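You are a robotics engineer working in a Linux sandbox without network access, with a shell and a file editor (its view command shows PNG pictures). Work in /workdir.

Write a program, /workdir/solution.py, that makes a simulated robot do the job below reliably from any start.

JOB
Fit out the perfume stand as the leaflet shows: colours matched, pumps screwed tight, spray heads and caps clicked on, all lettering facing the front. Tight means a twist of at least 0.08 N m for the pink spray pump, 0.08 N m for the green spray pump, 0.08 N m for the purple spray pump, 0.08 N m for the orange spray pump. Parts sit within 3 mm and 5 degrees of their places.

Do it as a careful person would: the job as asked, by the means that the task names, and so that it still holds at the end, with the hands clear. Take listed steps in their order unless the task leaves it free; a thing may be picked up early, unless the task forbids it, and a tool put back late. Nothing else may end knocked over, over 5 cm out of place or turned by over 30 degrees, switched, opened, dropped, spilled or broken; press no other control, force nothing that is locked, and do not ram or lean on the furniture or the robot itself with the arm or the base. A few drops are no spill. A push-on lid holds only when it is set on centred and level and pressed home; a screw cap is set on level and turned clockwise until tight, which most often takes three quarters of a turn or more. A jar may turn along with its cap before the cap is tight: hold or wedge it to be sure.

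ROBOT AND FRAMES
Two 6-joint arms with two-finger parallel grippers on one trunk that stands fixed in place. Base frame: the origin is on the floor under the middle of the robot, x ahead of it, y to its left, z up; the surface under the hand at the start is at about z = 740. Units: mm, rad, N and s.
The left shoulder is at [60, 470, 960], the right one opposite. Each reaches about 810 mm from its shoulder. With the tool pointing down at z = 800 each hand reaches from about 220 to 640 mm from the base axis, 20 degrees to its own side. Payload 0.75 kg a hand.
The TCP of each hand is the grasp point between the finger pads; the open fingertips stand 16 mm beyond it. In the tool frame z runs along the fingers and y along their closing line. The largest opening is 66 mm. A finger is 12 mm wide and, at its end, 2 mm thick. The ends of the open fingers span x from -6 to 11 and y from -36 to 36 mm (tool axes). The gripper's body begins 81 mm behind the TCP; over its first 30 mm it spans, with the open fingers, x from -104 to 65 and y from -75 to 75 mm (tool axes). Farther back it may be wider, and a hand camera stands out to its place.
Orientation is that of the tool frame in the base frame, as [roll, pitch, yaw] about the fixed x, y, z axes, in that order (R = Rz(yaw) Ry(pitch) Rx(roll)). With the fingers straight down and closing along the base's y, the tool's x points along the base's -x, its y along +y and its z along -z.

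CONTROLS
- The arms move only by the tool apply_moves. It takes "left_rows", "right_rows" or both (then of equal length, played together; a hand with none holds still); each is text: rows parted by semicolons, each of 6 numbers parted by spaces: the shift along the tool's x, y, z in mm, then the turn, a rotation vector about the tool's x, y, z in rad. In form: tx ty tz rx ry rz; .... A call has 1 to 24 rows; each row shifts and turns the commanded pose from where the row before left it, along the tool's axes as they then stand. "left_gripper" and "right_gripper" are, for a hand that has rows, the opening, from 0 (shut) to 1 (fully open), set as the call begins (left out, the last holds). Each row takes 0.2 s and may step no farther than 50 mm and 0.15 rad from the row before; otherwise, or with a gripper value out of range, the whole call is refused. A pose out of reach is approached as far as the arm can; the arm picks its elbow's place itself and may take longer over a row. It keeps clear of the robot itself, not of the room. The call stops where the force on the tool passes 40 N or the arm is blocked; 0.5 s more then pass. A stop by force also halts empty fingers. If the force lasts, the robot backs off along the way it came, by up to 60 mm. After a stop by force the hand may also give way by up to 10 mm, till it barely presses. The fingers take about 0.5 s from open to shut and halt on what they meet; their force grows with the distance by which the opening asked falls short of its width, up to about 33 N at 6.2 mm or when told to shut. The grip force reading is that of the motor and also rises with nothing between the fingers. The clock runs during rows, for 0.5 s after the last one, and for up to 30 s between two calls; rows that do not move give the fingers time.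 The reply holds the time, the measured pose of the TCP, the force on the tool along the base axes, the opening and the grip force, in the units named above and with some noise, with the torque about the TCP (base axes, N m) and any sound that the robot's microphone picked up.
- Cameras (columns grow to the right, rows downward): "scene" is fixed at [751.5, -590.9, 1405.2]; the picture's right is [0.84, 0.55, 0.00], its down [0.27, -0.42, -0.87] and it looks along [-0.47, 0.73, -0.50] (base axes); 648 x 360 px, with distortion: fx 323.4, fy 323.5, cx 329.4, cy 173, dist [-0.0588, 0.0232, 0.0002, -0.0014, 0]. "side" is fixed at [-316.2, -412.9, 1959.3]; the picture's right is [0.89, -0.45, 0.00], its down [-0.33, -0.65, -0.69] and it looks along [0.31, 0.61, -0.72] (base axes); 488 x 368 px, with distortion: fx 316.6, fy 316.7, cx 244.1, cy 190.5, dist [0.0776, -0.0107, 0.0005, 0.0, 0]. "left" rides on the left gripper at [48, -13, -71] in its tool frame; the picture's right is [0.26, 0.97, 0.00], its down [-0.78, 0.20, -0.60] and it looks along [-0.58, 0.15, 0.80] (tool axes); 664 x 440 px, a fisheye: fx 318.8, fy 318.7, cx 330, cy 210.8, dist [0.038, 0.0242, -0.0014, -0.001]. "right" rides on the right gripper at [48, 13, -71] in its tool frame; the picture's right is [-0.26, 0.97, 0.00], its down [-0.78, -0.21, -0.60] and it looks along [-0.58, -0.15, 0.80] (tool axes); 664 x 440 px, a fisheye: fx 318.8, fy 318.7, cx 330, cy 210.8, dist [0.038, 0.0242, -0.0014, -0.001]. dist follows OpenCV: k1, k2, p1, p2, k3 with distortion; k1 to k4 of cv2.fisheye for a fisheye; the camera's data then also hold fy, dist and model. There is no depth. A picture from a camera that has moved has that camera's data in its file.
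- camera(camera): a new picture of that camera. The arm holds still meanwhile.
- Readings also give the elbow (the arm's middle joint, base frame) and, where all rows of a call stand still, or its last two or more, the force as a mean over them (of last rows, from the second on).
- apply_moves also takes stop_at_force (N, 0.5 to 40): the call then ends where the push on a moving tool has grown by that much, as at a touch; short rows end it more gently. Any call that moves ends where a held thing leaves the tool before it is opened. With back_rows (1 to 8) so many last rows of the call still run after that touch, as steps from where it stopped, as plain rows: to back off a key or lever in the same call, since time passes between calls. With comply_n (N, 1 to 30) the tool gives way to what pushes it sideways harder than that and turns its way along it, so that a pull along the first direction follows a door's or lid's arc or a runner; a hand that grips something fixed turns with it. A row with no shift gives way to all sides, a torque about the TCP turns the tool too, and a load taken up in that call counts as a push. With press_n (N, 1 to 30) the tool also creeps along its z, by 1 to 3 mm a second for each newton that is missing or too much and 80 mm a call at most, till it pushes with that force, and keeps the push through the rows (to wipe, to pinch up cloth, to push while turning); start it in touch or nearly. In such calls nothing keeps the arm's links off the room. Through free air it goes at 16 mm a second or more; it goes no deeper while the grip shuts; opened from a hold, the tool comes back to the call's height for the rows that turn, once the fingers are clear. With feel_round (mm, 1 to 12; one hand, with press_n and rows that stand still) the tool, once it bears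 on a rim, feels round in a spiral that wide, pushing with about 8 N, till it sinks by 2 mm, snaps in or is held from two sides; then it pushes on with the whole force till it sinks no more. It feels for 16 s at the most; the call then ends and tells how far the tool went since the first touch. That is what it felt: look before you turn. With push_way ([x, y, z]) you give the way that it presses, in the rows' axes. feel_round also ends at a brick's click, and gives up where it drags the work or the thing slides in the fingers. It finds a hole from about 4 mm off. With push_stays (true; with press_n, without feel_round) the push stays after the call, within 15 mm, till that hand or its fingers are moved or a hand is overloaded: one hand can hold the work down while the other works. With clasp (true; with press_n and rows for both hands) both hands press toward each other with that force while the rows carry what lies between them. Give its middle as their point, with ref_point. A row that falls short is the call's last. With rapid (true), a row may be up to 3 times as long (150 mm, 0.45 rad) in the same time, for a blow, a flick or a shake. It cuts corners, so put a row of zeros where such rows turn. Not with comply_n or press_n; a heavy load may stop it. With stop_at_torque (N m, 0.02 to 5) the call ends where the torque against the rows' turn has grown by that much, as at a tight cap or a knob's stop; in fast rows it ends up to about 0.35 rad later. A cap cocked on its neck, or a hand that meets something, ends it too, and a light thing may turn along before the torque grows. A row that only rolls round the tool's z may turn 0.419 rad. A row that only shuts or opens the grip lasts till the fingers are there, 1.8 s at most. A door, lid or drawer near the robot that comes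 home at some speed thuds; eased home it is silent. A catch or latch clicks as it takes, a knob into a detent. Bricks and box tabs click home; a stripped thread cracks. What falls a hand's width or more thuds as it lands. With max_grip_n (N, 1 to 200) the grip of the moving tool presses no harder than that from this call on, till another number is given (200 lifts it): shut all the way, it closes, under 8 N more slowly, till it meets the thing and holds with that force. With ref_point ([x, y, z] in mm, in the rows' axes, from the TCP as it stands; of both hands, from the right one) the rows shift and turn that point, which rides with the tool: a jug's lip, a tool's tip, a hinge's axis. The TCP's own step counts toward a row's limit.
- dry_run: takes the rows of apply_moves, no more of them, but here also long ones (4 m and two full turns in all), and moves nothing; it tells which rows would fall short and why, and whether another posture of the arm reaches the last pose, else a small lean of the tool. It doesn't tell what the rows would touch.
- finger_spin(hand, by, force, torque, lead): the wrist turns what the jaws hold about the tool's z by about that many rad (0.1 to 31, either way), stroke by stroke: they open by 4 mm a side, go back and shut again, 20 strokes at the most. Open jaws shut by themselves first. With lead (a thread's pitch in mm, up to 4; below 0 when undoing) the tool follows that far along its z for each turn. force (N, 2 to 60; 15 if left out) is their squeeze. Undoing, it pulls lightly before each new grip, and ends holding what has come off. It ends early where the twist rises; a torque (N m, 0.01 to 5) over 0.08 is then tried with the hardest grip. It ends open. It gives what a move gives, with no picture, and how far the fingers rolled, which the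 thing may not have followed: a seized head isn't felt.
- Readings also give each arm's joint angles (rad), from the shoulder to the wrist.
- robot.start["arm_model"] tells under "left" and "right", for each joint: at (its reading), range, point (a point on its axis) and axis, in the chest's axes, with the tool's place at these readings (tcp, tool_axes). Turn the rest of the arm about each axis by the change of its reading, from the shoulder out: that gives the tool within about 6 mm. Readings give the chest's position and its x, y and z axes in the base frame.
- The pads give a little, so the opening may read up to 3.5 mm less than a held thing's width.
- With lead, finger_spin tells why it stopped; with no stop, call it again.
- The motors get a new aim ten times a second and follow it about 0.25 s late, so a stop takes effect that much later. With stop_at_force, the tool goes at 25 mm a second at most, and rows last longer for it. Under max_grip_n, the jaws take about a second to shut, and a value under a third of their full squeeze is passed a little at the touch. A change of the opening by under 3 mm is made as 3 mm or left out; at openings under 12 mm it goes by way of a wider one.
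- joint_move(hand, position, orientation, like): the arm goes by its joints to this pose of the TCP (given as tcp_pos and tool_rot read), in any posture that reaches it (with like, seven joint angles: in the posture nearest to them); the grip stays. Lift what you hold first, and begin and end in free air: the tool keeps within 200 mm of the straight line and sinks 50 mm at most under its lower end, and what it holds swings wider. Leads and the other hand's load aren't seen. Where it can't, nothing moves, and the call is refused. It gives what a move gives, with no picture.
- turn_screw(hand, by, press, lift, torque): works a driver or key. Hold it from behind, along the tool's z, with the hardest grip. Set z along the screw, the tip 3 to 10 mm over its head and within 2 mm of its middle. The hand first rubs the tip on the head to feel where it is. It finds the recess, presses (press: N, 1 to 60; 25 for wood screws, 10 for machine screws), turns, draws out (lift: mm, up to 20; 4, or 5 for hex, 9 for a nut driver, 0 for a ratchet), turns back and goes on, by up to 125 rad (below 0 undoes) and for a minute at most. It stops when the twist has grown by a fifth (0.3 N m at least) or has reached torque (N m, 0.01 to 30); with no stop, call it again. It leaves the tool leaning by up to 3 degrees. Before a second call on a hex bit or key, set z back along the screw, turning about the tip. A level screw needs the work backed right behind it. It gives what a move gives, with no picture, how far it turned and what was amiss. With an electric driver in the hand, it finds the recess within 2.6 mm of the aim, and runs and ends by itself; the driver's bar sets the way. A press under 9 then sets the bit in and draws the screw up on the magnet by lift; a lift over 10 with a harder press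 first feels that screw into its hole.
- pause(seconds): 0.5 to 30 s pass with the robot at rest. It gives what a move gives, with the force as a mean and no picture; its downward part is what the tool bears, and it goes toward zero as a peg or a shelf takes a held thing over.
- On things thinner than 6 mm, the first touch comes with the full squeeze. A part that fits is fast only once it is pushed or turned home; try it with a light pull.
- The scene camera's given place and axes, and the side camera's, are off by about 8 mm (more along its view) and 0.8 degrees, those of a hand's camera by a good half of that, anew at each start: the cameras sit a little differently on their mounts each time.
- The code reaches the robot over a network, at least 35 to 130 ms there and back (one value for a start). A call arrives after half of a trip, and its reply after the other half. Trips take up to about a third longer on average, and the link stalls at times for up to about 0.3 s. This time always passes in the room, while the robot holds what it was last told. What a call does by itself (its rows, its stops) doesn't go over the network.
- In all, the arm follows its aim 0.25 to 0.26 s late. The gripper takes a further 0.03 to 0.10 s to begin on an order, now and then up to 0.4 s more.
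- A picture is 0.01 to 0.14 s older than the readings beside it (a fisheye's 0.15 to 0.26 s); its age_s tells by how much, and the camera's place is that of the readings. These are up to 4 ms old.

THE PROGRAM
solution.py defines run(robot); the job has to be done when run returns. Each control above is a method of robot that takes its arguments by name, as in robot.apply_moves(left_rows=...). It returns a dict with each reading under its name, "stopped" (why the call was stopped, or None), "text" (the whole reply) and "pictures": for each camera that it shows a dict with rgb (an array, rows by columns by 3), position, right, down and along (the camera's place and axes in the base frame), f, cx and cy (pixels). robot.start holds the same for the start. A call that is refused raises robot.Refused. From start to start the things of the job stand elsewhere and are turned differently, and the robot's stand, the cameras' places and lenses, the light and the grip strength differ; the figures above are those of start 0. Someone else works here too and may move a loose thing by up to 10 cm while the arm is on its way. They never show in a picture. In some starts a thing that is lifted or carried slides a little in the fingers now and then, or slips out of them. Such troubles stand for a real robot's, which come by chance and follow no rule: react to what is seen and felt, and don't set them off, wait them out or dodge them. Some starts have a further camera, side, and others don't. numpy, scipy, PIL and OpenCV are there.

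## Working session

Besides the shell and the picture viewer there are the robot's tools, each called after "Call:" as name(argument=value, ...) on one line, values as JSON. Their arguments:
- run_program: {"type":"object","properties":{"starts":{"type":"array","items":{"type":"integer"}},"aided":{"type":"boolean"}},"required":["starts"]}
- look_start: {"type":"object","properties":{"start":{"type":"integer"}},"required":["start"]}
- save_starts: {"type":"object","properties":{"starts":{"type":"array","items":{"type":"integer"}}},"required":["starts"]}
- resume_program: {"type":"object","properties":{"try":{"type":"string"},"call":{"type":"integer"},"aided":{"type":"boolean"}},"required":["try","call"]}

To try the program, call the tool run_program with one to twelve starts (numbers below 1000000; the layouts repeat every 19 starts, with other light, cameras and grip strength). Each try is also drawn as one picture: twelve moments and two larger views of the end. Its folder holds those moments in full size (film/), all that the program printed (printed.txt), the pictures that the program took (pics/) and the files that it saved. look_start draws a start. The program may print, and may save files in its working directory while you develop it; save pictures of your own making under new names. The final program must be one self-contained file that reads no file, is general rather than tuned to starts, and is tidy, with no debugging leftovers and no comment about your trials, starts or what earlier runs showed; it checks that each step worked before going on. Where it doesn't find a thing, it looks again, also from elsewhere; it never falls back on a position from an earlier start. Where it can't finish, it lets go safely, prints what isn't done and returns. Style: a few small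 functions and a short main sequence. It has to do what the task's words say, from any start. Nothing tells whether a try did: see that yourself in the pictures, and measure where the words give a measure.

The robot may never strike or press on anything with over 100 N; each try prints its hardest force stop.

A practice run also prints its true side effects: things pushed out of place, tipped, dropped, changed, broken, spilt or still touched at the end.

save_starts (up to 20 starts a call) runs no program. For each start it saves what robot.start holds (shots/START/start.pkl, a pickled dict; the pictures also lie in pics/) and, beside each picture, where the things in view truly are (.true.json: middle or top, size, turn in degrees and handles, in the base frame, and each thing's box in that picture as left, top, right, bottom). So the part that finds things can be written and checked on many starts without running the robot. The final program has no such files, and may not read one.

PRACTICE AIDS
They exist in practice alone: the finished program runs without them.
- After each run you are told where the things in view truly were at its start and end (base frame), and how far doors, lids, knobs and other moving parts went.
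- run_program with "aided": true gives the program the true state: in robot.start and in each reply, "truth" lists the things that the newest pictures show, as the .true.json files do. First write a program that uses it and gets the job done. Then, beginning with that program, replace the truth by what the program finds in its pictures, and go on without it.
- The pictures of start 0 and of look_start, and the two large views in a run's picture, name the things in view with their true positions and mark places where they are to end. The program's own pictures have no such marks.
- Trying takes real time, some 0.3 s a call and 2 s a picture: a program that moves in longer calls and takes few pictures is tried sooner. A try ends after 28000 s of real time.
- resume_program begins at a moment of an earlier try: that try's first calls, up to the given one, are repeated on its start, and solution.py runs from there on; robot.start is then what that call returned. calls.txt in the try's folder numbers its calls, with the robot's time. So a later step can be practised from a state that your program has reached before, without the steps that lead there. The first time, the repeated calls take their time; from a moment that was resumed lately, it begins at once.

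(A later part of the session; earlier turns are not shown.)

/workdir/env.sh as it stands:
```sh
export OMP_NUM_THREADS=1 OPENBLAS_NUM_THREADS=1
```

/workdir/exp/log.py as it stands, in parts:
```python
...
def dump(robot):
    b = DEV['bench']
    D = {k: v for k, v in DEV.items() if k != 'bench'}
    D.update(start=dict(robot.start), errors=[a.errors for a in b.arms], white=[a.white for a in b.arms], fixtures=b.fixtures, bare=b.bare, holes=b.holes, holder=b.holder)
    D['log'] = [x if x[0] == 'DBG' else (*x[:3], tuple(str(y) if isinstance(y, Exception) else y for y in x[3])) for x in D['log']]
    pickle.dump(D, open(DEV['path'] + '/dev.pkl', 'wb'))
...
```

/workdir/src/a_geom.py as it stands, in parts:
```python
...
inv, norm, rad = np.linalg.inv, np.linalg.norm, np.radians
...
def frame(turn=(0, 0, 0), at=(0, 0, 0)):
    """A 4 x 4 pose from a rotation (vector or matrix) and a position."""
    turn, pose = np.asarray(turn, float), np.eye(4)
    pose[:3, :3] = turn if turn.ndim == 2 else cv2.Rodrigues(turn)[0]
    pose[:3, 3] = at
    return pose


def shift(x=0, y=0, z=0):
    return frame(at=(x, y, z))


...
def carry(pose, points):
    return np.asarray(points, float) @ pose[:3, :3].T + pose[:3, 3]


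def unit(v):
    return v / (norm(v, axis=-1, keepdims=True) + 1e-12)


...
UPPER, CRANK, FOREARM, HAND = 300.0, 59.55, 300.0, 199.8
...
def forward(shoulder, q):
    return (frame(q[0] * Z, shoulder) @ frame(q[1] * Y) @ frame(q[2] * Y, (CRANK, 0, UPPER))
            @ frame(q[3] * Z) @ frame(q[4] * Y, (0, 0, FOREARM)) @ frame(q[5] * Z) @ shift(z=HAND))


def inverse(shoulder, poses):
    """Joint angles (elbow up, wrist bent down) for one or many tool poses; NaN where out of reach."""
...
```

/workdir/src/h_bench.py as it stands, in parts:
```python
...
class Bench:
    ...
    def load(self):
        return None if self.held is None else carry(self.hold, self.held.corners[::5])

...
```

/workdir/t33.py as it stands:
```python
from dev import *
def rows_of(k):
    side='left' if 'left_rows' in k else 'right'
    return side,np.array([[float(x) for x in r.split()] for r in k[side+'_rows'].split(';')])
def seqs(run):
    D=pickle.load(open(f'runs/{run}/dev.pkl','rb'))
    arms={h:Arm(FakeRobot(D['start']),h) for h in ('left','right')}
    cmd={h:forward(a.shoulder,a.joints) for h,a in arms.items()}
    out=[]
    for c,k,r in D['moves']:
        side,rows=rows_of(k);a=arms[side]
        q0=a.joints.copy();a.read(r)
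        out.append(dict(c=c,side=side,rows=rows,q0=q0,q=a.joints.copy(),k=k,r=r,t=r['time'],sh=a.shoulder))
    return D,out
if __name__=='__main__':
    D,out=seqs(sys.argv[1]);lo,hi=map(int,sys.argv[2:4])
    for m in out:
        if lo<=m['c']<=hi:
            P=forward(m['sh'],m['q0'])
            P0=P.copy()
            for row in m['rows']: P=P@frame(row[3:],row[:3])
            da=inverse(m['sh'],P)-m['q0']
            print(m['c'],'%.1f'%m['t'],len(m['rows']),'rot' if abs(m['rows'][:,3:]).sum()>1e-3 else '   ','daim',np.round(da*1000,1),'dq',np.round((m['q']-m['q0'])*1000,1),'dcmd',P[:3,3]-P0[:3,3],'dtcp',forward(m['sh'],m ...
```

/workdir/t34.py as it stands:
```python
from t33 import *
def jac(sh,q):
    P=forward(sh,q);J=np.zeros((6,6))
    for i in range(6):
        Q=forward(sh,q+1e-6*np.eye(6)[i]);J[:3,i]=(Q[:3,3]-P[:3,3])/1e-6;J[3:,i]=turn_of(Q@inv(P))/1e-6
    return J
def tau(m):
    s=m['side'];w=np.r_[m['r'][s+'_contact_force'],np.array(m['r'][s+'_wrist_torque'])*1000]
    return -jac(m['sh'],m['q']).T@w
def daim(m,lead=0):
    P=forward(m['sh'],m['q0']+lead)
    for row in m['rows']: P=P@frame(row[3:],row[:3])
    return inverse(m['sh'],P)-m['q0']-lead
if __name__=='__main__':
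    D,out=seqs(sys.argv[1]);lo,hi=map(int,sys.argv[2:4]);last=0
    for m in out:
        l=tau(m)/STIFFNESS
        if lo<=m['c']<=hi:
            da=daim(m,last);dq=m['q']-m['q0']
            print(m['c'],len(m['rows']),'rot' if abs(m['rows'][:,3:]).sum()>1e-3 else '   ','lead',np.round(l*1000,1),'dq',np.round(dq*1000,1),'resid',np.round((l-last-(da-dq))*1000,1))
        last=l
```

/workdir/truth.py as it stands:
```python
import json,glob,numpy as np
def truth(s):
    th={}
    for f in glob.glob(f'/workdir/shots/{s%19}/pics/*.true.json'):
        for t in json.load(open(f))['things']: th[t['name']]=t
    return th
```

```bash
cd /workdir && . ./env.sh && cat > t37.py <<'E'
from t34 import *
S=pickle.load(open('v/seq18.pkl','rb'))
R=[]
for run,c in S:
    for i,(a,b) in enumerate(zip(c,c[1:])):
        da,db=(a['q']-a['q0'])*1000,(b['q']-b['q0'])*1000
        js=[1,2,4]
        if (abs(da[js])>2.5).all() and (abs(db[js])>2.5).all() and (da[js]*db[js]>0).all():
            e=np.zeros(6);e[js]=(db-b['da']*1000)[js]/1000
            J=jac(b['sh'],b['q']);v=J@e
            out=unit((forward(b['sh'],b['q'])[:3,3]-b['sh'])*[1,1,0]);tan=np.cross(Z,out)
            W=J@e; wr=W[:3]+np.cross(W[3:],-200*forward(b['sh'],b['q'])[:3,2])
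            R.append([i,len(b['rows']),b['q'][2],norm(b['rows'][:,:3].sum(0)),v[:3]@out,v[2],v[3:]@tan*1000,*(e[js]*1000),b['t']-a['t']-.2*len(b['rows'])])
R=np.array(R)
print(len(R))
for name,sel in (('first',R[:,0]==0),('later',R[:,0]>0),('later1row',(R[:,0]>0)&(R[:,1]==1)),('later2+',(R[:,0]>0)&(R[:,1]>1)),('far',(R[:,0]>0)&(R[:,2]<1.2)),('near',(R[:,0]>0)&(R[:,2]>1.2))):
    print(name,sel.sum(),'mean',R[sel,4:].mean(0),'sd',R[sel,4:].std(0))
print(R[R[:,0]>0][np.argsort(R[R[:,0]>0][:,2])])
E
timeout 200 python t37.py
```

```text
91
first 37 mean [ 0.15 -0.41 -0.26  1.03 -0.35 -0.94  0.6 ] sd [0.47 0.74 2.04 1.43 2.9  3.1  0.05]
later 54 mean [-0.03  0.23  0.16 -0.33 -0.21  0.68  0.62] sd [0.53 1.15 1.59 2.65 3.03 3.57 0.07]
later1row 28 mean [ 0.04 -0.    0.29  0.41 -0.81  0.68  0.61] sd [0.49 0.49 1.14 1.7  3.14 2.65 0.06]
later2+ 26 mean [-0.12  0.48  0.03 -1.12  0.44  0.69  0.63] sd [0.55 1.54 1.96 3.2  2.75 4.35 0.07]
far 8 mean [ 0.34  0.47 -1.28 -0.29 -0.91 -0.11  0.64] sd [0.55 0.98 1.69 1.97 4.66 3.69 0.09]
near 46 mean [-0.1   0.19  0.42 -0.33 -0.09  0.82  0.62] sd [0.5  1.17 1.43 2.75 2.62 3.53 0.06]
[[ 4.    3.    0.78 10.77  0.58  0.52 -2.92 -0.76 -0.02 -2.35  0.6 ]
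 [ 6.    4.    0.85 15.14  0.74  0.72 -4.19 -1.31  0.58 -3.53  0.8 ]
 [ 7.    3.    0.9  13.31 -0.44 -1.2  -0.   -0.88  5.78 -4.9   0.7 ]
 [ 8.    2.    0.91  9.8   0.41  2.4  -3.1  -3.49 -0.92  1.31  0.6 ]
 [ 5.    3.    0.95 12.41  0.47  0.49 -0.24  1.25 -4.18  2.72  0.6 ]
 [ 3.    1.    1.11  3.57  0.52  0.39 -0.09  1.39 -4.06  2.58  0.6 ]
 [ 3.    1.    1.12  2.96  1.12  0.92  0.23  3.17 -9.36  6.43  0.5 ]
 [ 1.    2.    1.13  5.45 -0.64 -0.49  0.09 -1.66  4.92 -3.18  0.7 ]
 [ 5.    2.    1.2   5.78 -0.83  3.62  2.54 -6.61 -0.5   9.65  0.6 ]
 [ 4.    1.    1.21  3.67  0.27  0.09  0.07  0.89 -2.01  1.19  0.7 ]
 [ 1.    1.    1.22  3.32 -0.06 -0.11  0.03 -0.01  0.41 -0.36  0.7 ]
 [ 4.    3.    1.22 11.72 -0.28 -0.5   3.76  2.42 -2.88  4.22  0.6 ]
 [ 5.    3.    1.28 12.29 -1.27  0.62 -0.14 -5.28  7.46 -2.32  0.6 ]
 [ 5.    2.    1.29  5.16 -1.23  4.6   2.17 -9.83  1.68 10.33  0.6 ]
 [ 4.    1.    1.29  3.89  0.33 -0.59  2.09  3.41 -4.27  2.94  0.7 ]
 [ 1.    2.    1.29  5.73 -0.48  0.04 -0.38 -1.93  3.72 -2.29  0.6 ]
 [ 3.    1.    1.31  0.65  0.96  0.5   2.72  4.18 -9.74  8.28  0.7 ]
 [ 1.    2.    1.31  5.29  0.   -0.18 -1.61 -0.78  2.13 -2.96  0.8 ]
 [ 1.    2.    1.31  5.58 -0.34 -0.54  0.98  0.3   1.31 -0.63  0.6 ]
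 [ 1.    1.    1.32  4.05 -0.02  0.14 -0.08 -0.34  0.14  0.13  0.7 ]
 [ 6.    3.    1.33 12.17  0.17  0.16  1.74  1.37 -3.26  3.63  0.7 ]
 [ 4.    3.    1.35 10.7  -0.1   0.3   1.35  0.01 -1.2   2.54  0.7 ]
 [ 5.    2.    1.4   6.46 -1.09  4.18  3.27 -8.22 -0.38 11.87  0.6 ]
 [ 6.    3.    1.4  11.03 -0.07 -0.48 -0.    0.63  0.62 -1.25  0.5 ]
 [ 1.    1.    1.41  3.    0.45 -0.46  0.01  2.15 -2.28  0.14  0.6 ]
 [ 4.    3.    1.42 12.1   0.51 -0.86 -0.04  3.03 -2.45 -0.62  0.6 ]
 [ 1.    1.    1.45  3.32 -0.18  1.02  0.04 -2.21  0.22  2.03  0.6 ]
 [ 2.    1.    1.45  4.02 -0.3   0.23  0.1  -1.22  1.41 -0.09  0.6 ]
 [ 3.    2.    1.46  7.46 -0.1   0.09 -1.   -1.04  1.59 -1.56  0.6 ]
 [ 4.    3.    1.46 12.07  0.11 -0.24  0.27  0.9  -0.77  0.15  0.6 ]
 [ 1.    1.    1.5   4.36 -0.29 -0.05  0.78 -0.3   0.73  0.35  0.6 ]
 [ 2.    1.    1.52  3.79 -0.23  0.1   3.39  1.19 -2.44  4.65  0.6 ]
 [ 1.    1.    1.52  4.94 -0.49 -0.73  0.46  0.12  2.63 -2.3   0.6 ]
 [ 1.    1.    1.55  4.89 -0.52  0.08  0.   -1.61  2.65 -1.04  0.7 ]
 [ 4.    3.    1.55 12.19  0.15 -1.01  0.01  2.35 -0.39 -1.95  0.6 ]
 [ 6.    3.    1.56 12.93  0.14  0.51 -1.43 -1.33  0.51 -0.61  0.6 ]
 [ 1.    1.    1.73  3.93  0.04 -0.34  2.03  1.82 -1.96  2.17  0.6 ]
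 [ 1.    1.    1.78  4.24  0.35  0.12 -0.18  0.58 -1.53  0.77  0.6 ]
 [ 1.    1.    1.86  4.3  -0.39 -0.78  0.01  1.08  1.72 -2.78  0.6 ]
 [ 1.    1.    1.91  4.23 -0.31 -1.07  1.3   1.42  1.61 -2.08  0.6 ]
 [ 6.    3.    1.93 13.16  0.17 -0.37  2.51  2.33 -2.72  3.74  0.6 ]
 [ 7.    3.    1.94 12.23 -0.27 -0.89  0.25  0.94  1.94 -3.47  0.7 ]
 [ 8.    3.    1.95 11.87  0.78  1.68 -3.13 -2.41 -2.15  1.91  0.5 ]
 [ 1.    1.    1.95  4.42  0.18  0.56  0.09 -1.01 -0.88  1.98  0.6 ]
 [ 9.    3.    1.96 12.7  -0.1  -0.59 -0.01  0.83  1.   -2.62  0.6 ]
 [ 1.    1.    2.    2.63 -0.82 -0.37 -1.07 -1.09  3.93 -3.91  0.5 ]
 [ 1.    1.    2.    3.    0.48  0.16 -0.    0.73 -2.08  1.35  0.5 ]
 [ 2.    1.    2.    2.04 -0.08 -0.43  0.    0.87  0.53 -1.4   0.6 ]
 [ 2.    1.    2.05  2.42  0.82  0.02 -1.77  0.89 -1.91 -0.76  0.6 ]
 [ 1.    1.    2.08  3.14 -0.28  0.23  0.03 -1.23  0.95  0.3   0.7 ]
 [ 1.    1.    2.22  4.09 -0.3   0.07 -0.01 -0.89  1.13 -0.25  0.6 ]
 [ 1.    1.    2.25  3.3  -0.76  0.57  0.1  -3.34  2.56  0.88  0.6 ]
 [ 2.    1.    2.37  3.76  0.7  -0.45 -2.09  1.76 -1.02 -2.83  0.5 ]
 [ 1.    1.    2.46  4.49 -0.09  0.18 -0.04 -0.88  0.26  0.57  0.7 ]]
```

```bash
cd /workdir && sed -n 1,140p sim.py
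```

```text
# crude stand-in world with a renderer, for offline checks of the logic
import glob,sys,pickle,os,shutil
from truth import truth
exec(''.join(open(f).read() for f in sorted(glob.glob('/workdir/src/*.py'))+['/workdir/exp/log.py']))
NAMES={'bottle':'%s perfume bottle','pump':'%s spray pump','head':'%s spray head','cap':'%s perfume cap','plate':'name plate%.0s'}
HEIGHT={'bottle':(0,70),'pump':(-48,27),'head':(0,14),'cap':(0,39.4),'plate':(0,22)}
RGB={'pink':(215,80,130),'green':(50,150,70),'purple':(110,60,170),'orange':(220,95,30),'gold':(200,160,60)}
def faces(c): return np.unique(ConvexHull(c).equations.round(4),axis=0).astype(np.float32)
FACES={k:[faces(c[::2] if len(c)>100 and 0 else c) for c,_ in v] for k,v in PIECES.items()}
class Refused(Exception): pass
class World:
    Refused=Refused
    def __init__(s,n,mishaps=False):
        s.start=st=pickle.load(open(f'/workdir/shots/{n%19}/start.pkl','rb'));st['text']='';T=truth(n);s.rng=np.random.default_rng(n);s.t=0;s.mishaps=mishaps
        s.arms={h:Arm(s,h) for h in('left','right')}
        s.cmd={h:read_pose(st,h) for h in s.arms};s.op={h:66. for h in s.arms};s.held=None;s.force=0;s.twist=0
        t=T['tester stand'];s.stand=frame(rad(t['yaw'])*Z,(*t['centre'][:2],770));s.parts={}
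        g=T['green spray pump'];G=frame(rad(g['yaw']+90)*Z,(*g['centre'][:2],0))
        T['orange perfume cap']=dict(centre=carry(G,(-75,135,767.7)),yaw=0,tilt=0);T['orange spray head']=dict(centre=carry(G,(-140,90,755)),yaw=0,tilt=0)
        for k in STEPS:
            for c in COLOURS if k!='plate' else ['gold']:
                t=T[NAMES[k]%c];p=Part(k,c);p.pose=frame(rad(t['yaw'])*Z,t['centre'])@frame(rad(t['tilt'])*X)@frame(s.rng.integers(4)*np.pi/2*Z*(t['tilt']>5))@shift(z=-sum(HEIGHT[k])/2);p.snapped=False;s.parts[k,c]=p
        for f in glob.glob('/workdir/v/det_*.pkl'):
            if int(f.split('start')[1][:-4])%19==n%19:
                for name,P in pickle.load(open(f,'rb'))['poses'].items():
                    c,k=name.split()
                    if P is not None and P[2,2]<.5 and k!='head':
                        p=s.parts[k,c];az=np.arctan2(P[1,2],P[0,2]);p.pose=frame((az+np.pi/2)*Z,P[:3,3])@frame(rad(100 if k=='pump' else 90)*X)@frame(s.rng.integers(4)*np.pi/2*Z)
        P=s.parts['plate','gold'].pose
        s.fix=[(carry(G,block(15,89,740,801)+[0,67.5,0]),(150,150,150)),(carry(G,block(90,95,740,748)+[-70,67.5,0]),(120,125,130)),(carry(P,block(66,9,-9,8)),(140,140,140))]
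        s.holes=[carry(G,(0,45*i,801)) for i in range(4)];s.holder=P
        foot=shift(s.stand[0,3]+200,s.stand[1,3]);s.leaflet=[carry(foot, block(70 - 0.18 * z, 235, TABLE, TABLE + z + 15) + (64 + 0.18 * z) * X) for z in range(0, 300, 15)]
        s.inside=None;s.rays={};s.warned=set()
    def warn(s,*a):
        if a[:2] not in s.warned: note('!!SIM',*a)
        s.warned.add(a[:2])
    def floor_for(s,p):
        """lowest z of the part's origin here"""
        o=p.pose[:3,3];low=(carry(p.pose,p.corners)-o)[:,2].min();up=p.pose[2,2]>.98;seat=None
        if p.kind in('bottle','plate'):
            spots=[s.stand@shift(*q) for q in (POCKETS if p.kind=='bottle' else [SLOT])]+([s.holder@shift(z=9)] if p.kind=='plate' else [])
            for q in spots:
                d=carry(inv(q),carry(p.pose,np.zeros(3)))
                if up and abs(d[1])<1.5 and abs(d[0])<2: return q[2,3]+SEATS[p.kind][0],q@shift(z=SEATS[p.kind][0])
        else:
            b=s.parts['bottle',p.colour].pose
            if up and norm((o-b[:3,3])[:2])<2 and b[2,2]>.9:
                h={'pump':63-4.8*min(p.turned/THREAD,1),'head':77.7+6.5*(not p.snapped),'cap':59.9+1.5*(not p.snapped)}[p.kind]
                return b[2,3]+h,b@shift(z=h)
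            if up and norm((o-b[:3,3])[:2])<12 and b[2,2]>.9: return b[2,3]+SEATS[p.kind][0]+SEATS[p.kind][1],None
            for q in s.holes:
                if up and p.kind=='pump' and norm((o-q)[:2])<3: return 801,shift(*q)
        d=carry(inv(s.stand),o)
        if abs(d[0])<120 and abs(d[1])<42: return 770-low,None
        for c,_ in s.fix:
            if outside([c],np.array([[o[0],o[1],744]]))[0]<0: return c[:,2].max()-low,None
        return 740-low,None
    def drop(s):
        h,p,hold=s.held;s.held=None
        if s.inside is not None and p.pose[2,3]<s.inside[1]: p.pose[:2,3]=s.inside[0][:2,3]
        s.inside=None;z,seat=s.floor_for(p)
        if p.pose[2,3]-z>4: s.warn('fell',p.name,p.pose[2,3]-z)
        ang=np.degrees(np.arccos(p.pose[2,2].clip(-1,1)))
        if ang<15: p.pose=frame(yaw_of(p.pose)*Z,p.pose[:3,3])
        p.pose[2,3]=z
        if seat is not None: p.pose[:3,3]=seat[:3,3]
        if seat is not None and p.kind in('bottle','plate'): p.pose=seat@frame(np.round(yaw_of(inv(seat)@p.pose)/np.pi*2)*np.pi/2*Z)
    def apply_moves(s,**k):
        text='';stopped=None;s.t+=.5
        for h,a in s.arms.items():
            if h+'_rows' not in k: continue
            rows=k[h+'_rows'].split(';');assert 1<=len(rows)<=24;s.t+=.2*len(rows)
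            if h+'_gripper' in k:
                w=k[h+'_gripper']*66;assert 0<=w<=66.001;T=a.tool()
                if w<s.op[h] and not(s.held and s.held[0]==h):
                    for p,H in [(p,H) for p in s.parts.values() for H in HANDLES[p.kind]]:
                        c=carry(inv(T)@p.pose,H.height*Z)
                        if abs(c[1])<s.op[h]/2 and abs(c[0]-PAD)<(25 if p.kind=='plate' else 8) and abs(c[2]-H.depth)<6 and w<H.width:
                            note('   sim grasp',p.name,c-[PAD,0,H.depth]);s.seated=s.floor_for(p)[1] is not None and p.kind=='pump' and p.pose[2,3]>803
                            p.handle=H;s.held=h,p,shift(y=-c[1])@inv(T)@p.pose;w=H.width-.6;break
                elif s.held and s.held[0]==h:
                    if w>s.held[1].handle.width: s.drop()
                    else: w=s.op[h]
                s.op[h]=w
            for row in rows:
                v=np.array(row.split(),float);assert norm(v[:3])<=50 and (norm(v[3:])<=.15 or (abs(v[5])<=.419 and not v[3:5].any())),row
                s.cmd[h]=s.cmd[h]@frame(v[3:],v[:3]);aim=inverse(a.shoulder,s.cmd[h])
                if np.isnan(aim).any() or not within_limits(aim,-.12): s.warn('limits',str(np.round(aim,1)));s.cmd[h]=a.tool();continue
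                a.joints=a.outcome([aim+s.rng.normal(0,.0004,6)]);s.force=0
                if s.held and s.held[0]==h:
                    _,p,hold=s.held
                    if s.seated and abs(v[5])>.05 and not v[3:5].any():
                        p.turned+=v[5];s.twist=.21 if p.turned>THREAD else .08;p.pose[2,3]=s.floor_for(p)[0];s.held=h,p,inv(a.tool())@p.pose;continue
                    was=p.pose;p.pose=a.tool()@hold;z,seat=s.floor_for(p)
                    if seat is None and s.inside is not None and p.pose[2,3]<s.inside[1]: q=p.pose;p.pose=s.inside[0].copy();z,seat=s.floor_for(p);p.pose=q
                    s.inside=None if seat is None else (seat,seat[2,3]+(SEATS[p.kind][1] if p.kind!='head' else 2.5))
                    pen=z-p.pose[2,3]
                    if pen>0:
                        pre=a.preload(a.joints,1);give=(a.tool()@hold)[2,3]-(a.tool(a.joints+pre)@hold)[2,3];s.force=pen/give
                        if s.force>12 and seat is not None and p.kind in('head','cap') and not p.snapped: p.snapped=True;text='heard: snap';z-={'head':6.5,'cap':1.5}[p.kind];pen=max(z-p.pose[2,3],0)
                        if s.force>30: s.warn('force',p.name,s.force)
                        a.joints=a.joints-pre*pen/give;p.pose=a.tool()@hold
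                    if s.mishaps and not s.seated and p.pose[2,3]-z>30 and s.rng.random()<.004:
                        s.held=None;p.pose=frame(s.rng.uniform(0,6)*Z,p.pose[:3,3])@frame(np.pi/2*X*(p.kind!='plate'));p.pose[2,3]=s.floor_for(p)[0];s.op[h]=0;stopped='the held thing left the tool';note('   sim slip',p.name,p.pose[:3,3]);break
                T=a.tool();pts=carry(T,np.vstack([finger_points(s.op[h]),BODY]))
                if pts[:,2].min()<740: s.warn('table',str(int(s.t)),pts[:,2].min())
                for p in s.parts.values():
                    if (not s.held or p is not s.held[1]) and norm(p.middle()-T[:3,3])<200:
                        for name,q in (('finger',pts),)+((('load',carry(s.held[1].pose,s.held[1].corners)),) if s.held and s.held[1].colour!=p.colour else ()):
                            l=carry(inv(p.pose),q);l=l[norm(l,axis=1)<90]
                            if len(l):
                                d=min((l@f[:,:3].T+f[:,3]).max(1).min() for f in FACES[p.kind])
                                if d<-.8: s.warn(name+' hits',p.name,d)
        r={'stopped':stopped,'time':s.t,'text':text}
        for h,a in s.arms.items():
            P=a.tool();r[h+'_tcp_pos']=P[:3,3];r[h+'_tool_rot']=Rotation.from_matrix(P[:3,:3]).as_euler('xyz');r[h+'_opening']=s.op[h];r[h+'_gripper_force']=0;r[h+'_contact_force']=[0,0,s.force];r[h+'_wrist_torque']=[0,0,s.twist]
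        return r
    def camera(s,camera):
        a=s.arms[camera];a.opening=s.op[camera];pic=dict(s.start['pictures'][camera]);v=View.__new__(View);_view_init(v,a,pic);H,W=pic['rgb'].shape[:2];K=2
        if camera not in s.rays: s.rays[camera]=(v.ray((np.stack(np.meshgrid(np.arange(W*K),np.arange(H*K)),-1)+.5)/K-.5)@v.eye[:3,:3]).astype(np.float32)
        R=s.rays[camera];img=np.empty((H*K,W*K,3),np.float32);img[:]=(205,175,125);dep=np.full((H*K,W*K),1e9,np.float32)
        def solid(pose,corners,F,shade):
            M=inv(pose)@v.eye;c=carry(inv(M),corners)
            if (c[:,2]<=0).all(): return
            px=v.lens(np.vstack([c,(c+c[::-1])/2,(c+np.roll(c,1,0))/2,(c+np.roll(c,2,0))/2,(c+np.roll(c,4,0))/2]))*K;lo=np.clip(px.min(0)-14,0,(W*K,H*K)).astype(int);hi=np.clip(px.max(0)+14,0,(W*K,H*K)).astype(int)
            if (hi<=lo).any(): return
            sl=np.s_[lo[1]:hi[1],lo[0]:hi[0]];d=R[sl]@M[:3,:3].T.astype(np.float32);o=M[:3,3].astype(np.float32);h=F[:,:3]@o+F[:,3]
            tin=np.zeros(d.shape[:2],np.float32);tout=np.full(d.shape[:2],1e9,np.float32);face=np.zeros(d.shape[:2],int)
            for i,f in enumerate(F):
                dn=d@f[:3]
                with np.errstate(all='ignore'): t=-h[i]/dn
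                if h[i]>0: t=np.where(dn<0,t,1e9);face[t>tin]=i;tin=np.maximum(tin,t)
                else: tout=np.minimum(tout,np.where(dn>0,t,1e9))
            m=(tin<tout)&(tin<dep[sl])&(tin<1e8)
            n=F[face[m],:3];col=shade(o+d[m]*tin[m][:,None],n)*(.78+.22*(n@pose[:3,:3].T)@[.3,.35,.89])[:,None]
            img[sl][m]=col;dep[sl][m]=tin[m]
        def stand(p,n):
            hole=(n[:,2]>.9)&((abs((p[:,0]+114)%57-28.5)<16.5)&(abs(p[:,1]-11)<16.5)&(abs(p[:,0])<110)|(abs(p[:,0])<60.4)&(abs(p[:,1]+29)<1.6))
            return np.where(hole[:,None],50,150)*np.ones(3)
        c=block(120,42.5,-30,0);solid(s.stand,c,faces(c),stand)
```

```bash
cd /workdir && for s in 39 41; do cut -c1-170 runs/018_start$s/trace.txt | awk '/TRANSFER pink pump/{f=1} f' | head -60; done
```

```text
c212 t316 v60 TRANSFER pink pump left lean [30.02 30.01] True [455.05 219.92 814.57]
c216 t322 v62 locate pink pump [ 0.74 -0.29  0.01] [ 0.   -0.02  0.45] [0.74]
c218 t325 v62 lead [ 1.2  -2.18 11.  ]
c219 t326 v62 glide [-1.53  2.58  2.54] [ 0.74 -1.18  3.07]
c220 t327 v62 glide [-0.92  1.32 -6.73] [-0.17  0.91 -0.68]
c221 t328 v62 glide [-3.11 -1.8  -5.94] [ 0.3  -0.42  0.57]
c222 t330 v62 grip 18.70 22.60
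c227 t338 v64 hold pink pump [-0.64  0.44  0.44] [ 0.   -0.48  0.02] [0.58 0.54 0.45 0.49 0.32 0.44 0.12 0.09 0.05] 317 18.70
c227 t338 v64 stand [-0.44  0.65  0.21] [-0.01 -0.    0.02] 0.95 122
c227 t338 v64 stack pink bottle [ 0.31 -0.59 -0.32] 0.66 0.66 189
c229 t340 v65 hold pink pump [-0.39  0.08  0.35] [-0.02  0.1   0.01] [0.66] 143 18.70
c230 t341 v65 lead [ 1.61 -1.09 11.23]
c231 t342 v65 glide [-1.88  1.12 -6.12] [-0.11  0.39 -0.34]
c232 t343 v65 glide [-1.54 -2.72 -2.85] [-0.44 -0.27 -0.96]
c233 t344 v65 glide [5.06 1.39 2.61] [-1.43  0.94 -1.19]
c234 t345 v65 glide [ 0.2  -3.28 -0.2 ] [ 0.31 -0.39 -0.15]
c235 t346 v65 glide [-2.07  3.72  0.53] [ 0.41 -0.69 -0.15]
c236 t347 v65 glide [ -0.83   0.84 -11.25] [ 0.29 -0.3   1.25]
c237 t348 v65 glide [ -0.78   0.47 -13.13] [ 0.63  0.79 -0.33]
c238 t349 v65 glide [ -2.56  -3.03 -11.57] [-0.51 -0.84 -0.6 ]
c239 t350 v65 glide [  1.54   3.23 -11.31] [ 0.42 -0.16  1.46]
c240 t352 v65 glide [ -1.97  -2.25 -12.35] [ 0.29  0.1  -0.32]
c241 t353 v65 push 2 -1.87 (5.10 -0.80 6.00) 0
c245 t357 v66 stack pink pump [ 0.06 -0.26 -0.85] 0.64 0.73 52
c245 t357 v66 SCREW pink pump left 0
c249 t362 v68 stand [-0.01 -0.3  -0.65] [-0.02 -0.    0.07] 1.00 112
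c249 t362 v68 stack pink pump [-0.42  0.58  1.09] 0.68 0.88 48
c251 t368 v68 lead [-0.41  0.49  9.9 ]
c252 t369 v68 glide [ 0.25 -0.43 -4.9 ] [-0.68  0.18 -1.2 ]
c253 t370 v68 glide [4.74 0.54 1.3 ] [ 0.1   1.01 -0.01]
c254 t370 v68 glide [-1.   -3.18 -1.82] [-0.03 -0.39  0.09]
c255 t372 v68 grip 18.50 29.40
c256 t378 v68 stroke 303.67 0.05 18.50 [ 1.78 -2.12 -2.1 ] 
c260 t385 v68 lead [ 2.75 -1.39 10.57]
c261 t386 v68 glide [-4.42 -0.88 -5.43] [0.83 0.01 0.04]
c262 t387 v68 glide [-1.17  0.21 -4.11] [-0.29 -0.51 -1.17]
c263 t388 v68 glide [ 1.54  2.53 -0.63] [-0.48  0.19 -0.28]
c264 t390 v68 grip 18.50 28.70
c265 t395 v68 stroke 571.51 0.19 18.30 [ 0.26  1.13 -2.56] 
c268 t398 v69 stack pink pump [ 0.66 -0.38  2.32] 0.81 0.97 29
c268 t398 v69 plan 8.10
c268 t398 v69 TRANSFER green pump right lean [0. 0.] False [440.94 -87.54 801.  ]
c274 t414 v71 locate green pump [ 0.05  0.01 -0.41] [ 0.02 -0.01 -0.38] [0.87]
c276 t417 v71 lead [ 1.3   0.54 12.06]
c277 t418 v71 glide [-1.49 -0.54 -7.03] [-0.04 -0.67 -0.32]
c278 t419 v71 glide [2.36 2.62 0.44] [-0.71 -1.02 -0.63]
c279 t420 v71 glide [ 0.66  1.03 -1.2 ] [ 0.31 -0.34  0.08]
c280 t422 v71 TIME UP
c280 t422 v71 END cpu 52.54 (green pump purple pump orange pump pink head green head purple head orange head pink cap green cap purple cap orange cap gold plate)
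c216 t345 v56 TRANSFER pink pump right lean [15.02 15.04] True [366.67  66.17 813.98]
c221 t356 v58 locate pink pump [ 0.69  0.2  -0.4 ] [-0.01 -0.01 -0.68] [0.57]
c223 t359 v58 lead [ 0.75  0.54 10.96]
c224 t360 v58 glide [-0.19 -1.58 -5.91] [-0.07  0.23 -0.05]
c225 t361 v58 glide [ 0.01 -0.28 -3.13] [-0.33 -0.02  0.24]
c226 t361 v58 glide [ 0.29 -0.   -2.04] [-0.33 -0.15 -0.27]
c227 t364 v58 grip 18.80 23.40
c232 t372 v60 hold pink pump [-0.78 -0.27  1.21] [-0.13  0.23  0.02] [0.99] 218 18.80
c232 t372 v60 stand [-0.12  0.39 -0.14] [ 0.    0.   -0.21] 1.00 40
c232 t372 v60 stack pink bottle [ 0.75 -0.5  -0.15] 0.68 0.68 237
c234 t374 v61 hold pink pump [-0.05 -0.    0.07] [ 0.02 -0.04  0.01] [0.99] 110 18.80
c235 t375 v61 lead [-0.98  1.12  9.73]
c236 t376 v61 glide [ 0.91 -1.14 -4.34] [ 0.12 -0.21 -1.77]
c237 t376 v61 glide [-3.13  1.78 -1.82] [-0.58 -0.14 -0.97]
c238 t378 v61 glide [4.39 0.05 3.3 ] [-0.42  0.6   0.12]
c239 t378 v61 glide [-0.06 -1.3  -0.55] [0.28 0.31 0.32]
c240 t380 v61 glide [-3.51  1.05 -6.91] [0.19 0.33 1.52]
c241 t381 v61 glide [ -0.83  -1.1  -17.15] [ 0.14  0.1  -0.07]
c242 t382 v61 glide [ -0.37  -0.29 -11.91] [0.23 0.37 1.32]
c243 t384 v61 glide [ -0.49  -0.57 -13.29] [-0.44 -0.28 -1.19]
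c244 t384 v61 glide [-0.41 -0.02 -9.79] [0.03 0.51 2.4 ]
c245 t386 v61 push 2 -0.82 (4.10 4.60 8.10) 0
c249 t392 v62 stack pink pump [-1.72 -1.83  1.93] 0.90 1.00 38
c249 t392 v62 SCREW pink pump left 0
c254 t404 v64 stand [ 0.08 -0.48  0.57] [-0.03  0.03  0.2 ] 0.93 182
c254 t404 v64 stack pink pump [ 0.95  2.7  -1.57] 0.67 0.82 49
c256 t410 v64 lead [ 0.07 -0.13  8.9 ]
c257 t411 v64 glide [ 0.22  0.46 -3.9 ] [ 0.07 -0.04 -0.29]
c258 t412 v64 glide [-0.42 -0.14 -2.9 ] [ 0.16 -0.45 -0.59]
c259 t413 v64 glide [ 1.68  1.89 -1.2 ] [-0.84  0.66 -1.09]
c260 t414 v64 glide [ 2.63 -2.79  3.28] [ 0.65 -0.42  1.22]
c261 t414 v64 glide [-4.01  0.34 -2.11] [-0.15  0.07 -0.49]
c262 t417 v64 grip 18.40 23.40
c263 t422 v64 TIME UP
c263 t422 v64 END cpu 56.02 (orange bottle pink pump green pump purple pump orange pump pink head green head purple head orange head pink cap green cap purple cap orange 
```

```bash
cd /workdir && . ./env.sh && cat > t38.py <<'E'
from t34 import *
from scipy.optimize import least_squares as lsq
ALL=[]
for run in sorted(glob.glob('runs/018_*')):
    D,out=seqs(run[5:])
    for side in ('left','right'):
        ms=[m for m in out if m['side']==side]
        P=np.eye(4);Ps=[]
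        for m in ms:
            for row in m['rows']: P=P@frame(row[3:],row[:3])
            Ps.append(P)
        Ps=np.array(Ps);Q=np.array([m['q'] for m in ms]);dQ=np.array([m['q']-m['q0'] for m in ms]);sh=ms[0]['sh']
        C0=forward(sh,ms[0]['q0'])
        sp=np.array([(norm(carry(forward(sh,q),-100*Z)[:2]-sh[:2])-450)/100 for q in Q])
        small=np.array([len(m['rows'])<=4 and abs(m['rows'][:,3:]).sum()<.1 for m in ms])
        W=(abs(dQ)>.003)&small[:,None]
        if W.sum()<60: continue
        def res(x,full=False):
            A=inverse(sh,C0@frame(x[3:6]/1000,x[:3])@Ps)
            band=np.array([2.2,18.5,6.8,4.3,3.7,3])+3.4*sp[:,None]*np.eye(6)[1];sag=-4.5*sp[:,None]*np.eye(6)[1]
            r=np.nan_to_num((A-Q)*1000-sag-np.sign(dQ)*band)
            return r if full else r[W]
        f=lsq(res,np.zeros(6),loss='soft_l1',f_scale=2)
        r=res(f.x,True);C=C0@frame(f.x[3:6]/1000,f.x[:3])
        print(run[-2:],side,len(ms),f.x,C[:3,3],Rotation.from_matrix(C[:3,:3]).as_euler('xyz')*100,'mad',np.array([1.5*np.median(abs(r[W[:,j],j])) if W[:,j].any() else 0 for j in range(6)]))
        ALL.append(dict(run=run,side=side,ms=ms,C=C@Ps,r=r,W=W,Q=Q,dQ=dQ,sh=sh,sp=sp))
pickle.dump(ALL,open('v/dead18.pkl','wb'))
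E
timeout 300 python t38.py
```

```text
38 left 136 [-1.67 -1.34  2.42  2.99  9.53 -2.27] [ 331.05  127.79 1030.45] [ 313.4    -1.85 -313.88] mad [ 3.11  4.06  4.53 12.06  4.53  7.21]
38 right 81 [-0.94  1.55  3.8   7.66  5.24 -1.58] [ 324.   -143.08 1037.98] [-312.34   -1.43 -313.85] mad [0.97 4.02 7.39 4.7  4.17 4.24]
39 left 185 [-1.15 -1.93  3.12 -0.29 10.03  0.17] [ 346.53  234.39 1069.06] [313.27  -1.9  314.09] mad [1.31 3.36 3.83 7.2  4.18 4.79]
40 left 140 [-1.27 -0.64  2.74  6.72  9.27 -0.44] [383.15 169.48 982.14] [313.97  -1.83 314.05] mad [ 1.45  4.83  6.43 11.41  5.8   6.74]
40 right 68 [-0.8   0.64  4.17 10.46  5.09  4.36] [ 378.45 -177.28  992.42] [-312.45   -1.6   314.08] mad [1.02 4.43 9.87 7.37 7.24 5.3 ]
41 left 155 [ 1.82 -0.98  2.61 -3.79  1.29  2.23] [350.45  29.36 956.1 ] [312.42  -1.03 313.78] mad [1.53 5.05 5.97 9.14 5.53 6.68]
43 left 180 [-0.32  0.29  0.22  9.2   8.53  1.02] [ 279.22   80.   1076.49] [313.82  -1.35 313.9 ] mad [ 1.39  6.12  4.69 21.03  5.86 11.8 ]
47 left 107 [-1.54 -1.19  2.32  0.12 12.31 -1.66] [ 321.52  151.43 1060.15] [ 313.31   -1.93 -314.02] mad [ 1.77  4.87  5.93 12.71  4.99  9.09]
48 left 150 [-1.5  -0.37 -0.39  8.92  9.39 -1.28] [328.91 135.13 990.47] [-314.13   -1.64 -313.97] mad [ 1.2   4.75  4.02 10.8   7.33  4.95]
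49 left 149 [ 0.26 -0.71 -0.44  6.66  4.21 -1.7 ] [387.34 155.88 983.04] [ 313.96   -1.12 -314.15] mad [ 1.31  6.75  5.04 11.54  4.37  5.51]
52 left 134 [-0.37 -1.61  2.74  1.28  4.71 -1.22] [ 342.95   86.62 1025.24] [313.33  -1.27 314.13] mad [2.42 5.66 8.33 9.56 6.15 4.97]
52 right 52 [-0.16  1.6   2.91 13.79 -0.81 -0.95] [ 340.73 -241.12 1077.87] [-312.02   -1.02 -313.9 ] mad [1.59 3.18 3.7  7.22 3.18 5.3 ]
56 right 95 [ 0.89  1.97  3.26 10.01 -3.14  6.16] [ 328.28 -256.45 1072.23] [-312.5    -0.38  313.71] mad [0.43 2.35 2.8  3.39 6.64 5.53]
```

```bash
cd /workdir && . ./env.sh && cat > t39.py <<'E'
from t34 import *
ALL=pickle.load(open('v/dead18.pkl','rb'))
A=ALL[int(sys.argv[1])]
for m,r,dq in list(zip(A['ms'],A['r'],A['dQ']))[:170]:
    print(m['c'],len(m['rows']),'rot' if abs(m['rows'][:,3:]).sum()>1e-3 else '   ',' '.join('%6.1f'%x if abs(d)>.003 else '     .' for x,d in zip(r,dq)))
E
timeout 300 python t39.py 6
```

```text
2 19 rot    2.0   -3.1    0.4    4.9   -1.7    3.5
4 10 rot   -3.1   -1.7   -0.3    6.3   -2.7   -7.9
6 10 rot    2.6   -2.3    2.4   -8.0  -11.0    5.1
8 8 rot    5.4   -4.3   -1.4   -9.1   -0.3    6.5
10 12 rot    5.3   -3.5   -4.1      .    1.3    7.1
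12 7 rot    3.8   -9.7    7.1  -12.0   -9.0    8.1
14 17 rot   -9.2  -12.6    2.7   15.1   -3.4  -11.6
44 19 rot    2.8   -6.8    4.9  -12.6   -7.8    6.0
46 12 rot    2.5   -4.3   -0.4   -7.8   -1.1    2.2
48 9 rot   -0.4  -13.3   15.6   -2.7  -12.9   -0.7
50 18 rot    2.3  -10.1   -1.6  -18.3   -6.5   12.4
52 15 rot    4.7   -1.8   -1.9  -24.0   -2.6   22.5
54 13 rot   -1.3   -1.5    0.9   -3.3   -7.3   -0.6
56 16 rot    1.4   -5.5    1.8  -10.5   -3.2    2.3
58 9 rot    1.0   -6.8    1.6   -9.5   -2.9    2.0
60 20 rot   -1.8   32.9  -13.4   16.8   -3.4  -11.6
62 20 rot   -0.7   -5.1   -0.4    4.4   -3.2   -1.2
64 5 rot    0.3   -5.1   -0.3   14.3   -3.4   -6.1
66 5 rot    0.6   -2.5    8.6    6.6   -9.5   -6.0
67 2 rot      .   -3.7    4.9   11.9  -11.2  -12.7
68 3          .      .    6.0      .  -10.1  -10.2
69 2       -0.4   -3.7    6.0      .  -12.0  -10.0
70 2       -0.8   -0.8      .      .      .      .
71 1          .      .    0.5      .   -7.1      .
72 6          .   -3.7    8.4      .  -12.4      .
73 3 rot      .   -8.7      .      .   -4.0   -7.2
74 24 rot   -0.3  -12.6    4.9   14.5   -4.7  -17.6
75 3 rot    0.8  -13.8    6.3   12.5   -8.5   -9.7
77 1 rot    0.7      .   -6.0   15.6    4.1  -16.8
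78 2       -0.5   -5.2      .      .   -3.9  -19.9
79 2       -0.9   -4.9   -0.0      .   -5.4      .
80 1          .   -4.1      .      .      .      .
81 3 rot      .   -2.1    4.9      .      .      .
82 2 rot      .      .      .   25.9    1.7  -11.1
83 3          .      .      .      .      .  -21.2
84 5 rot      .   -9.5   -1.9   20.0   -2.0      .
85 14 rot    0.1  -10.3   -0.6   22.6  -18.3  -13.2
87 6 rot    1.9  -14.8    3.1   16.0  -13.9   -3.9
89 6 rot    4.6   -7.4    0.7   13.6   -9.6    6.7
90 2 rot      .   -7.5   -1.1   21.7  -10.6  -11.4
91 2        2.4   -9.0    1.2      .      .   -7.3
92 2        3.2      .    0.1   18.9  -12.8  -10.3
93 2          .   -8.2   -0.9   14.0      .   -8.5
94 1          .      .   -0.6      .      .   -8.8
95 6          .      .      .   23.1      .      .
96 3 rot      .  -20.5    1.8   15.3  -14.7  -10.8
97 24 rot   -0.2   -3.7    3.5    4.7   -3.5   -7.0
99 1 rot      .   -5.1    6.1   11.4   -5.4   -4.5
100 2       -0.4   -5.3    6.2    7.5   -4.9   -5.4
101 2       -0.9   -3.7      .      .      .      .
102 1          .   -4.5    4.0      .      .      .
103 3 rot      .      .      .      .      .      .
104 2 rot      .      .      .      .      .      .
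105 3          .      .      .      .    0.1      .
106 6 rot      .   -9.3   -0.0      .   -0.0   -9.4
107 15 rot   -1.9   24.7    0.6    4.9   -2.7  -11.0
109 6 rot   -3.2    3.0   -6.2      .      .   -8.6
111 6 rot   -0.7    3.5   -3.3      .    0.3  -11.0
112 1 rot      .    4.8   -3.5      .   -0.2   -8.8
113 2          .    5.8   -3.5      .   -1.0  -11.7
114 1          .    3.8      .      .    0.7      .
115 1          .    2.2      .      .    1.9      .
116 6          .      .      .      .      .      .
117 3 rot   -5.5   -7.0   -2.3      .   -4.6      .
118 17 rot    0.7   -5.8    0.7  -10.9  -14.4    4.5
120 6 rot    2.1   -5.2   -1.6  -11.3   -6.4   11.5
122 5 rot    1.5   -7.0   -2.8  -12.5    0.6    6.7
124 1 rot    1.1   -0.9   -3.3   -5.6    1.2    6.0
125 2        0.3   -1.4   -3.1      .    1.7    5.9
126 1          .    0.1   -5.7      .    2.7      .
127 2          .   -0.6   -5.8      .    0.5      .
128 1          .   -2.5   -3.8      .      .      .
129 1          .      .      .      .      .      .
130 2          .      .   -5.2   -2.5    0.4      .
131 3          .    0.4   -5.8      .    1.0      .
132 3 rot      .    7.3      .      .    0.5      .
133 2 rot      .      .      .  -15.1      .    8.4
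134 3          .      .      .      .      .      .
135 5 rot      .   -5.9   -3.1      .   -2.2      .
137 19 rot    8.4   -0.5   -1.0  -26.0   -2.3   31.6
139 11 rot    4.0    4.1   -3.6   -2.9   -5.5    5.9
141 6 rot    3.6    0.3   -3.5  -10.3   -0.7    8.6
143 6 rot    0.1    9.1   -4.7    2.6   -1.5   -0.5
144 2 rot    0.3    6.7      .   -0.4   -4.1   -1.8
145 2       -2.4    6.3    0.7      .   -6.7      .
146 1       -3.1    7.3    0.4      .   -7.4   -5.4
147 1          .    7.8      .      .   -7.3      .
148 6          .      .      .   -7.9   -2.3    9.0
149 3 rot      .   -7.0    0.9      .   -7.6      .
150 23 rot    4.7   -4.7   -4.0  -17.5   -1.5    9.6
152 7 rot    3.9   -8.9   -4.4  -14.2    0.6    9.0
154 3 rot    2.4   -3.2   -7.5  -17.3    4.0    5.9
156 1 rot      .   -3.9   11.5  -14.7   -3.6    6.0
157 2        1.1   -5.1    0.2      .   -3.3    7.8
158 2        2.2      .   -2.0      .   -0.1    8.3
159 1          .      .   -4.8      .   -1.2      .
160 2          .   -1.7   -7.2      .   -0.0      .
161 1          .      .   -7.8      .      .      .
162 2          .    6.6   -6.5   -9.6  -11.6    5.8
163 2 rot      .      .    4.5      .  -13.0      .
164 3 rot      .  -10.6    0.4      .   -4.4    9.7
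165 6 rot    2.6   -7.7   -0.5  -13.7   -5.9    8.1
167 7 rot    1.9  -10.3   -2.4   -8.7   -1.8    6.0
169 3 rot    0.8   -3.9   -0.6  -13.1   -2.2    5.0
171 1 rot      .   -4.9      .   -9.5   -6.8    4.9
172 2        0.5   -3.8    0.6      .   -8.2      .
173 2          .   -3.0   -1.7      .   -5.2      .
174 1          .   -6.5      .      .   -6.1      .
175 1          .   -4.3   -3.6      .   -5.6      .
176 1          .   -7.8    0.7      .   -8.5      .
177 2          .    2.1   -1.3      .  -18.7      .
178 2 rot      .      .      .      .      .      .
179 3 rot      .   -8.6   -6.0      .   -1.6      .
180 6 rot    0.8   -4.0   -7.1  -13.7    1.2    4.9
182 7 rot    2.0  -10.2   -0.5   -9.6   -5.3    8.9
184 3 rot   -0.2   -2.7   -4.4  -12.6   -2.1    6.6
186 1 rot      .   -2.3      .   -7.7   -2.0    1.5
187 2       -1.0      .   -1.2      .   -2.3   -0.3
188 2          .      .    0.6      .   -5.3      .
189 2          .      .   -0.4      .   -2.5      .
190 2          .   -5.0   -0.0      .   -3.1      .
191 3          .   -4.8    0.9      .   -5.6      .
192 3 rot      .      .   -1.0      .    0.6      .
193 2 rot      .      .      .      .      .    5.1
194 3          .      .   -8.5  -18.7    2.7      .
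195 5 rot      .   -3.1   -7.0      .   -1.5      .
197 12 rot   -0.9    0.5   -5.7    2.8    0.3    1.2
199 24 rot    2.3   -2.6   -0.2   -9.1   -7.7    1.3
200 18 rot    0.3    1.8    8.7   -9.0   -9.3    3.7
202 24 rot   -1.1   -2.1   -5.7    4.2    1.4    0.2
203 2          .      .      .      .      .      .
205 5 rot    0.4   -0.5   -5.5   -8.5      .    4.3
207 5 rot   -1.0    2.0   -3.1    0.8   -0.6    3.4
208 1 rot      .    4.0   -2.4    0.2   -5.8      .
209 2          .    2.7   -1.5      .   -3.4      .
210 1          .    0.9      .      .   -5.6      .
211 1          .      .   -2.0      .   -5.6      .
212 2          .    2.6   -4.0      .   -5.6      .
213 1          .    2.0   -4.1      .      .      .
214 6          .      .      .   -6.9      .      .
215 3 rot      .   -7.4   -1.1      .   -7.3      .
216 24 rot    1.2   -0.1    4.0  -15.5   -3.8    4.7
217 2          .      .      .      .      .      .
219 7 rot    0.8   -7.4   -0.9   -6.2   -3.7    2.3
221 4 rot    1.0   -6.6    0.5      .   -2.8    5.4
223 1 rot   -1.0   -0.5   -9.5   -6.6    1.5      .
224 2       -1.1   -4.2      .      .   -2.1    0.2
225 1          .   -3.6   -7.3      .    2.4      .
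226 1          .      .      .      .      .      .
227 1          .      .   -3.8      .      .      .
228 1          .   -6.3   -3.2      .   -1.4      .
229 1          .   -4.8   -4.0      .      .      .
230 4          .   -4.9   -2.0      .   -0.0   -3.7
231 3 rot      .      .      .      .   -2.6      .
232 2 rot      .      .      .      .      .      .
233 3          .      .      .  -20.6      .   13.5
234 5 rot      .   -7.5   -5.0      .   -0.4      .
236 20 rot   -1.0   -5.8   -0.7  -16.7   -2.3    9.5
238 15 rot   -0.0   -0.4   -3.9   -9.5   -1.4   10.3
240 6 rot    5.6   -5.7   -2.8  -24.6      .   22.2
242 6 rot    0.5    0.6    8.1  -12.5    4.0   10.6
243 2 rot   -0.8   -0.6   -1.9  -16.6   -5.5   14.4
244 2          .   -1.6      .      .   -5.1      .
245 2          .   -2.3    0.6      .   -6.1      .
246 1          .   -3.1      .      .   -5.3      .
247 1          .      .   -0.1      .      .      .
248 6          .      .      .  -24.1    1.0      .
249 3 rot      .   -8.9      .  -18.4   -1.0   13.3
250 17 rot    1.0   -1.6   -6.5   17.7   -0.6   -7.8
252 1 rot    0.5   -1.4   -6.4   16.4   -1.2   -8.0
```

```bash
cd /workdir && . ./env.sh && cat > t40.py <<'E'
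from t34 import *
S=pickle.load(open('v/seq18.pkl','rb'))
band=np.array([2.2,18.5,6.8,4.3,3.7,3])
R=[]
for run,c in S:
    for i,(a,b) in enumerate(zip(c,c[1:])):
        da,db=(a['q']-a['q0'])*1000,(b['q']-b['q0'])*1000
        if i>0 and abs(da[2])>2 and abs(db[2])>2 and i<5:
            e=db[2]-b['da'][2]*1000+(np.sign(db[2])-np.sign(da[2]))*band[2]
            P=forward(b['sh'],b['q']);w=carry(P,-HAND*Z)-b['sh'];u=unit(w)
            g=(inverse(b['sh'],shift(*.1*u)@P)-b['q'])[2]*1e4
            d=P[:3,:3]@b['rows'][:,:3].sum(0)
            R.append([e/g,*u,*d,*b['rows'][:,:3].sum(0),len(b['rows']),b['q'][2],da[2]*db[2]>0,np.sign(db[2]),e])
R=np.array(R);print(len(R),R[:,0].std(),np.percentile(R[:,0],[5,25,50,75,95]))
for nm,s in (('same',R[:,12]>0),('rev',R[:,12]==0),('far',R[:,11]<1.15),('mid',(R[:,11]>1.15)&(R[:,11]<1.6)),('near',R[:,11]>1.6),('1row',R[:,10]==1),('2row',R[:,10]>1)):
    print(nm,s.sum(),'mm',R[s,0].mean().round(2),R[s,0].std().round(2),'mrad',R[s,14].std().round(2),'signed',(R[s,14]*R[s,13]).mean().round(2))
for step in (.25,.5,1,1.5,2):
    p=((np.round(R[:,4:7]/step)*step-R[:,4:7])*R[:,1:4]).sum(1);print(step,np.corrcoef(p,R[:,0])[0,1])
along=(R[:,4:7]*R[:,1:4]).sum(1)
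print('vs along',np.corrcoef(along,R[:,0])[0,1],'vs |d|',np.corrcoef(norm(R[:,4:7],axis=1),abs(R[:,0]))[0,1])
E
timeout 300 python t40.py
```

```text
231 0.614541629953134 [-0.96 -0.42 -0.07  0.22  0.93]
same 145 mm -0.08 0.6 mrad 4.82 signed 2.16
rev 86 mm -0.07 0.64 mrad 5.0 signed 0.55
far 81 mm -0.05 0.8 mrad 7.44 signed 3.48
mid 96 mm -0.1 0.48 mrad 2.88 signed 0.69
near 54 mm -0.05 0.5 mrad 2.1 signed 0.24
1row 135 mm -0.05 0.6 mrad 4.83 signed 2.01
2row 96 mm -0.1 0.63 mrad 4.96 signed 0.93
0.25 -0.001448294960288984
0.5 -0.0037618167422416287
1 0.008445513550751686
1.5 0.014515456391655846
2 0.016274340397709443
vs along -0.07351872329820934 vs |d| 0.007610058226400788
```

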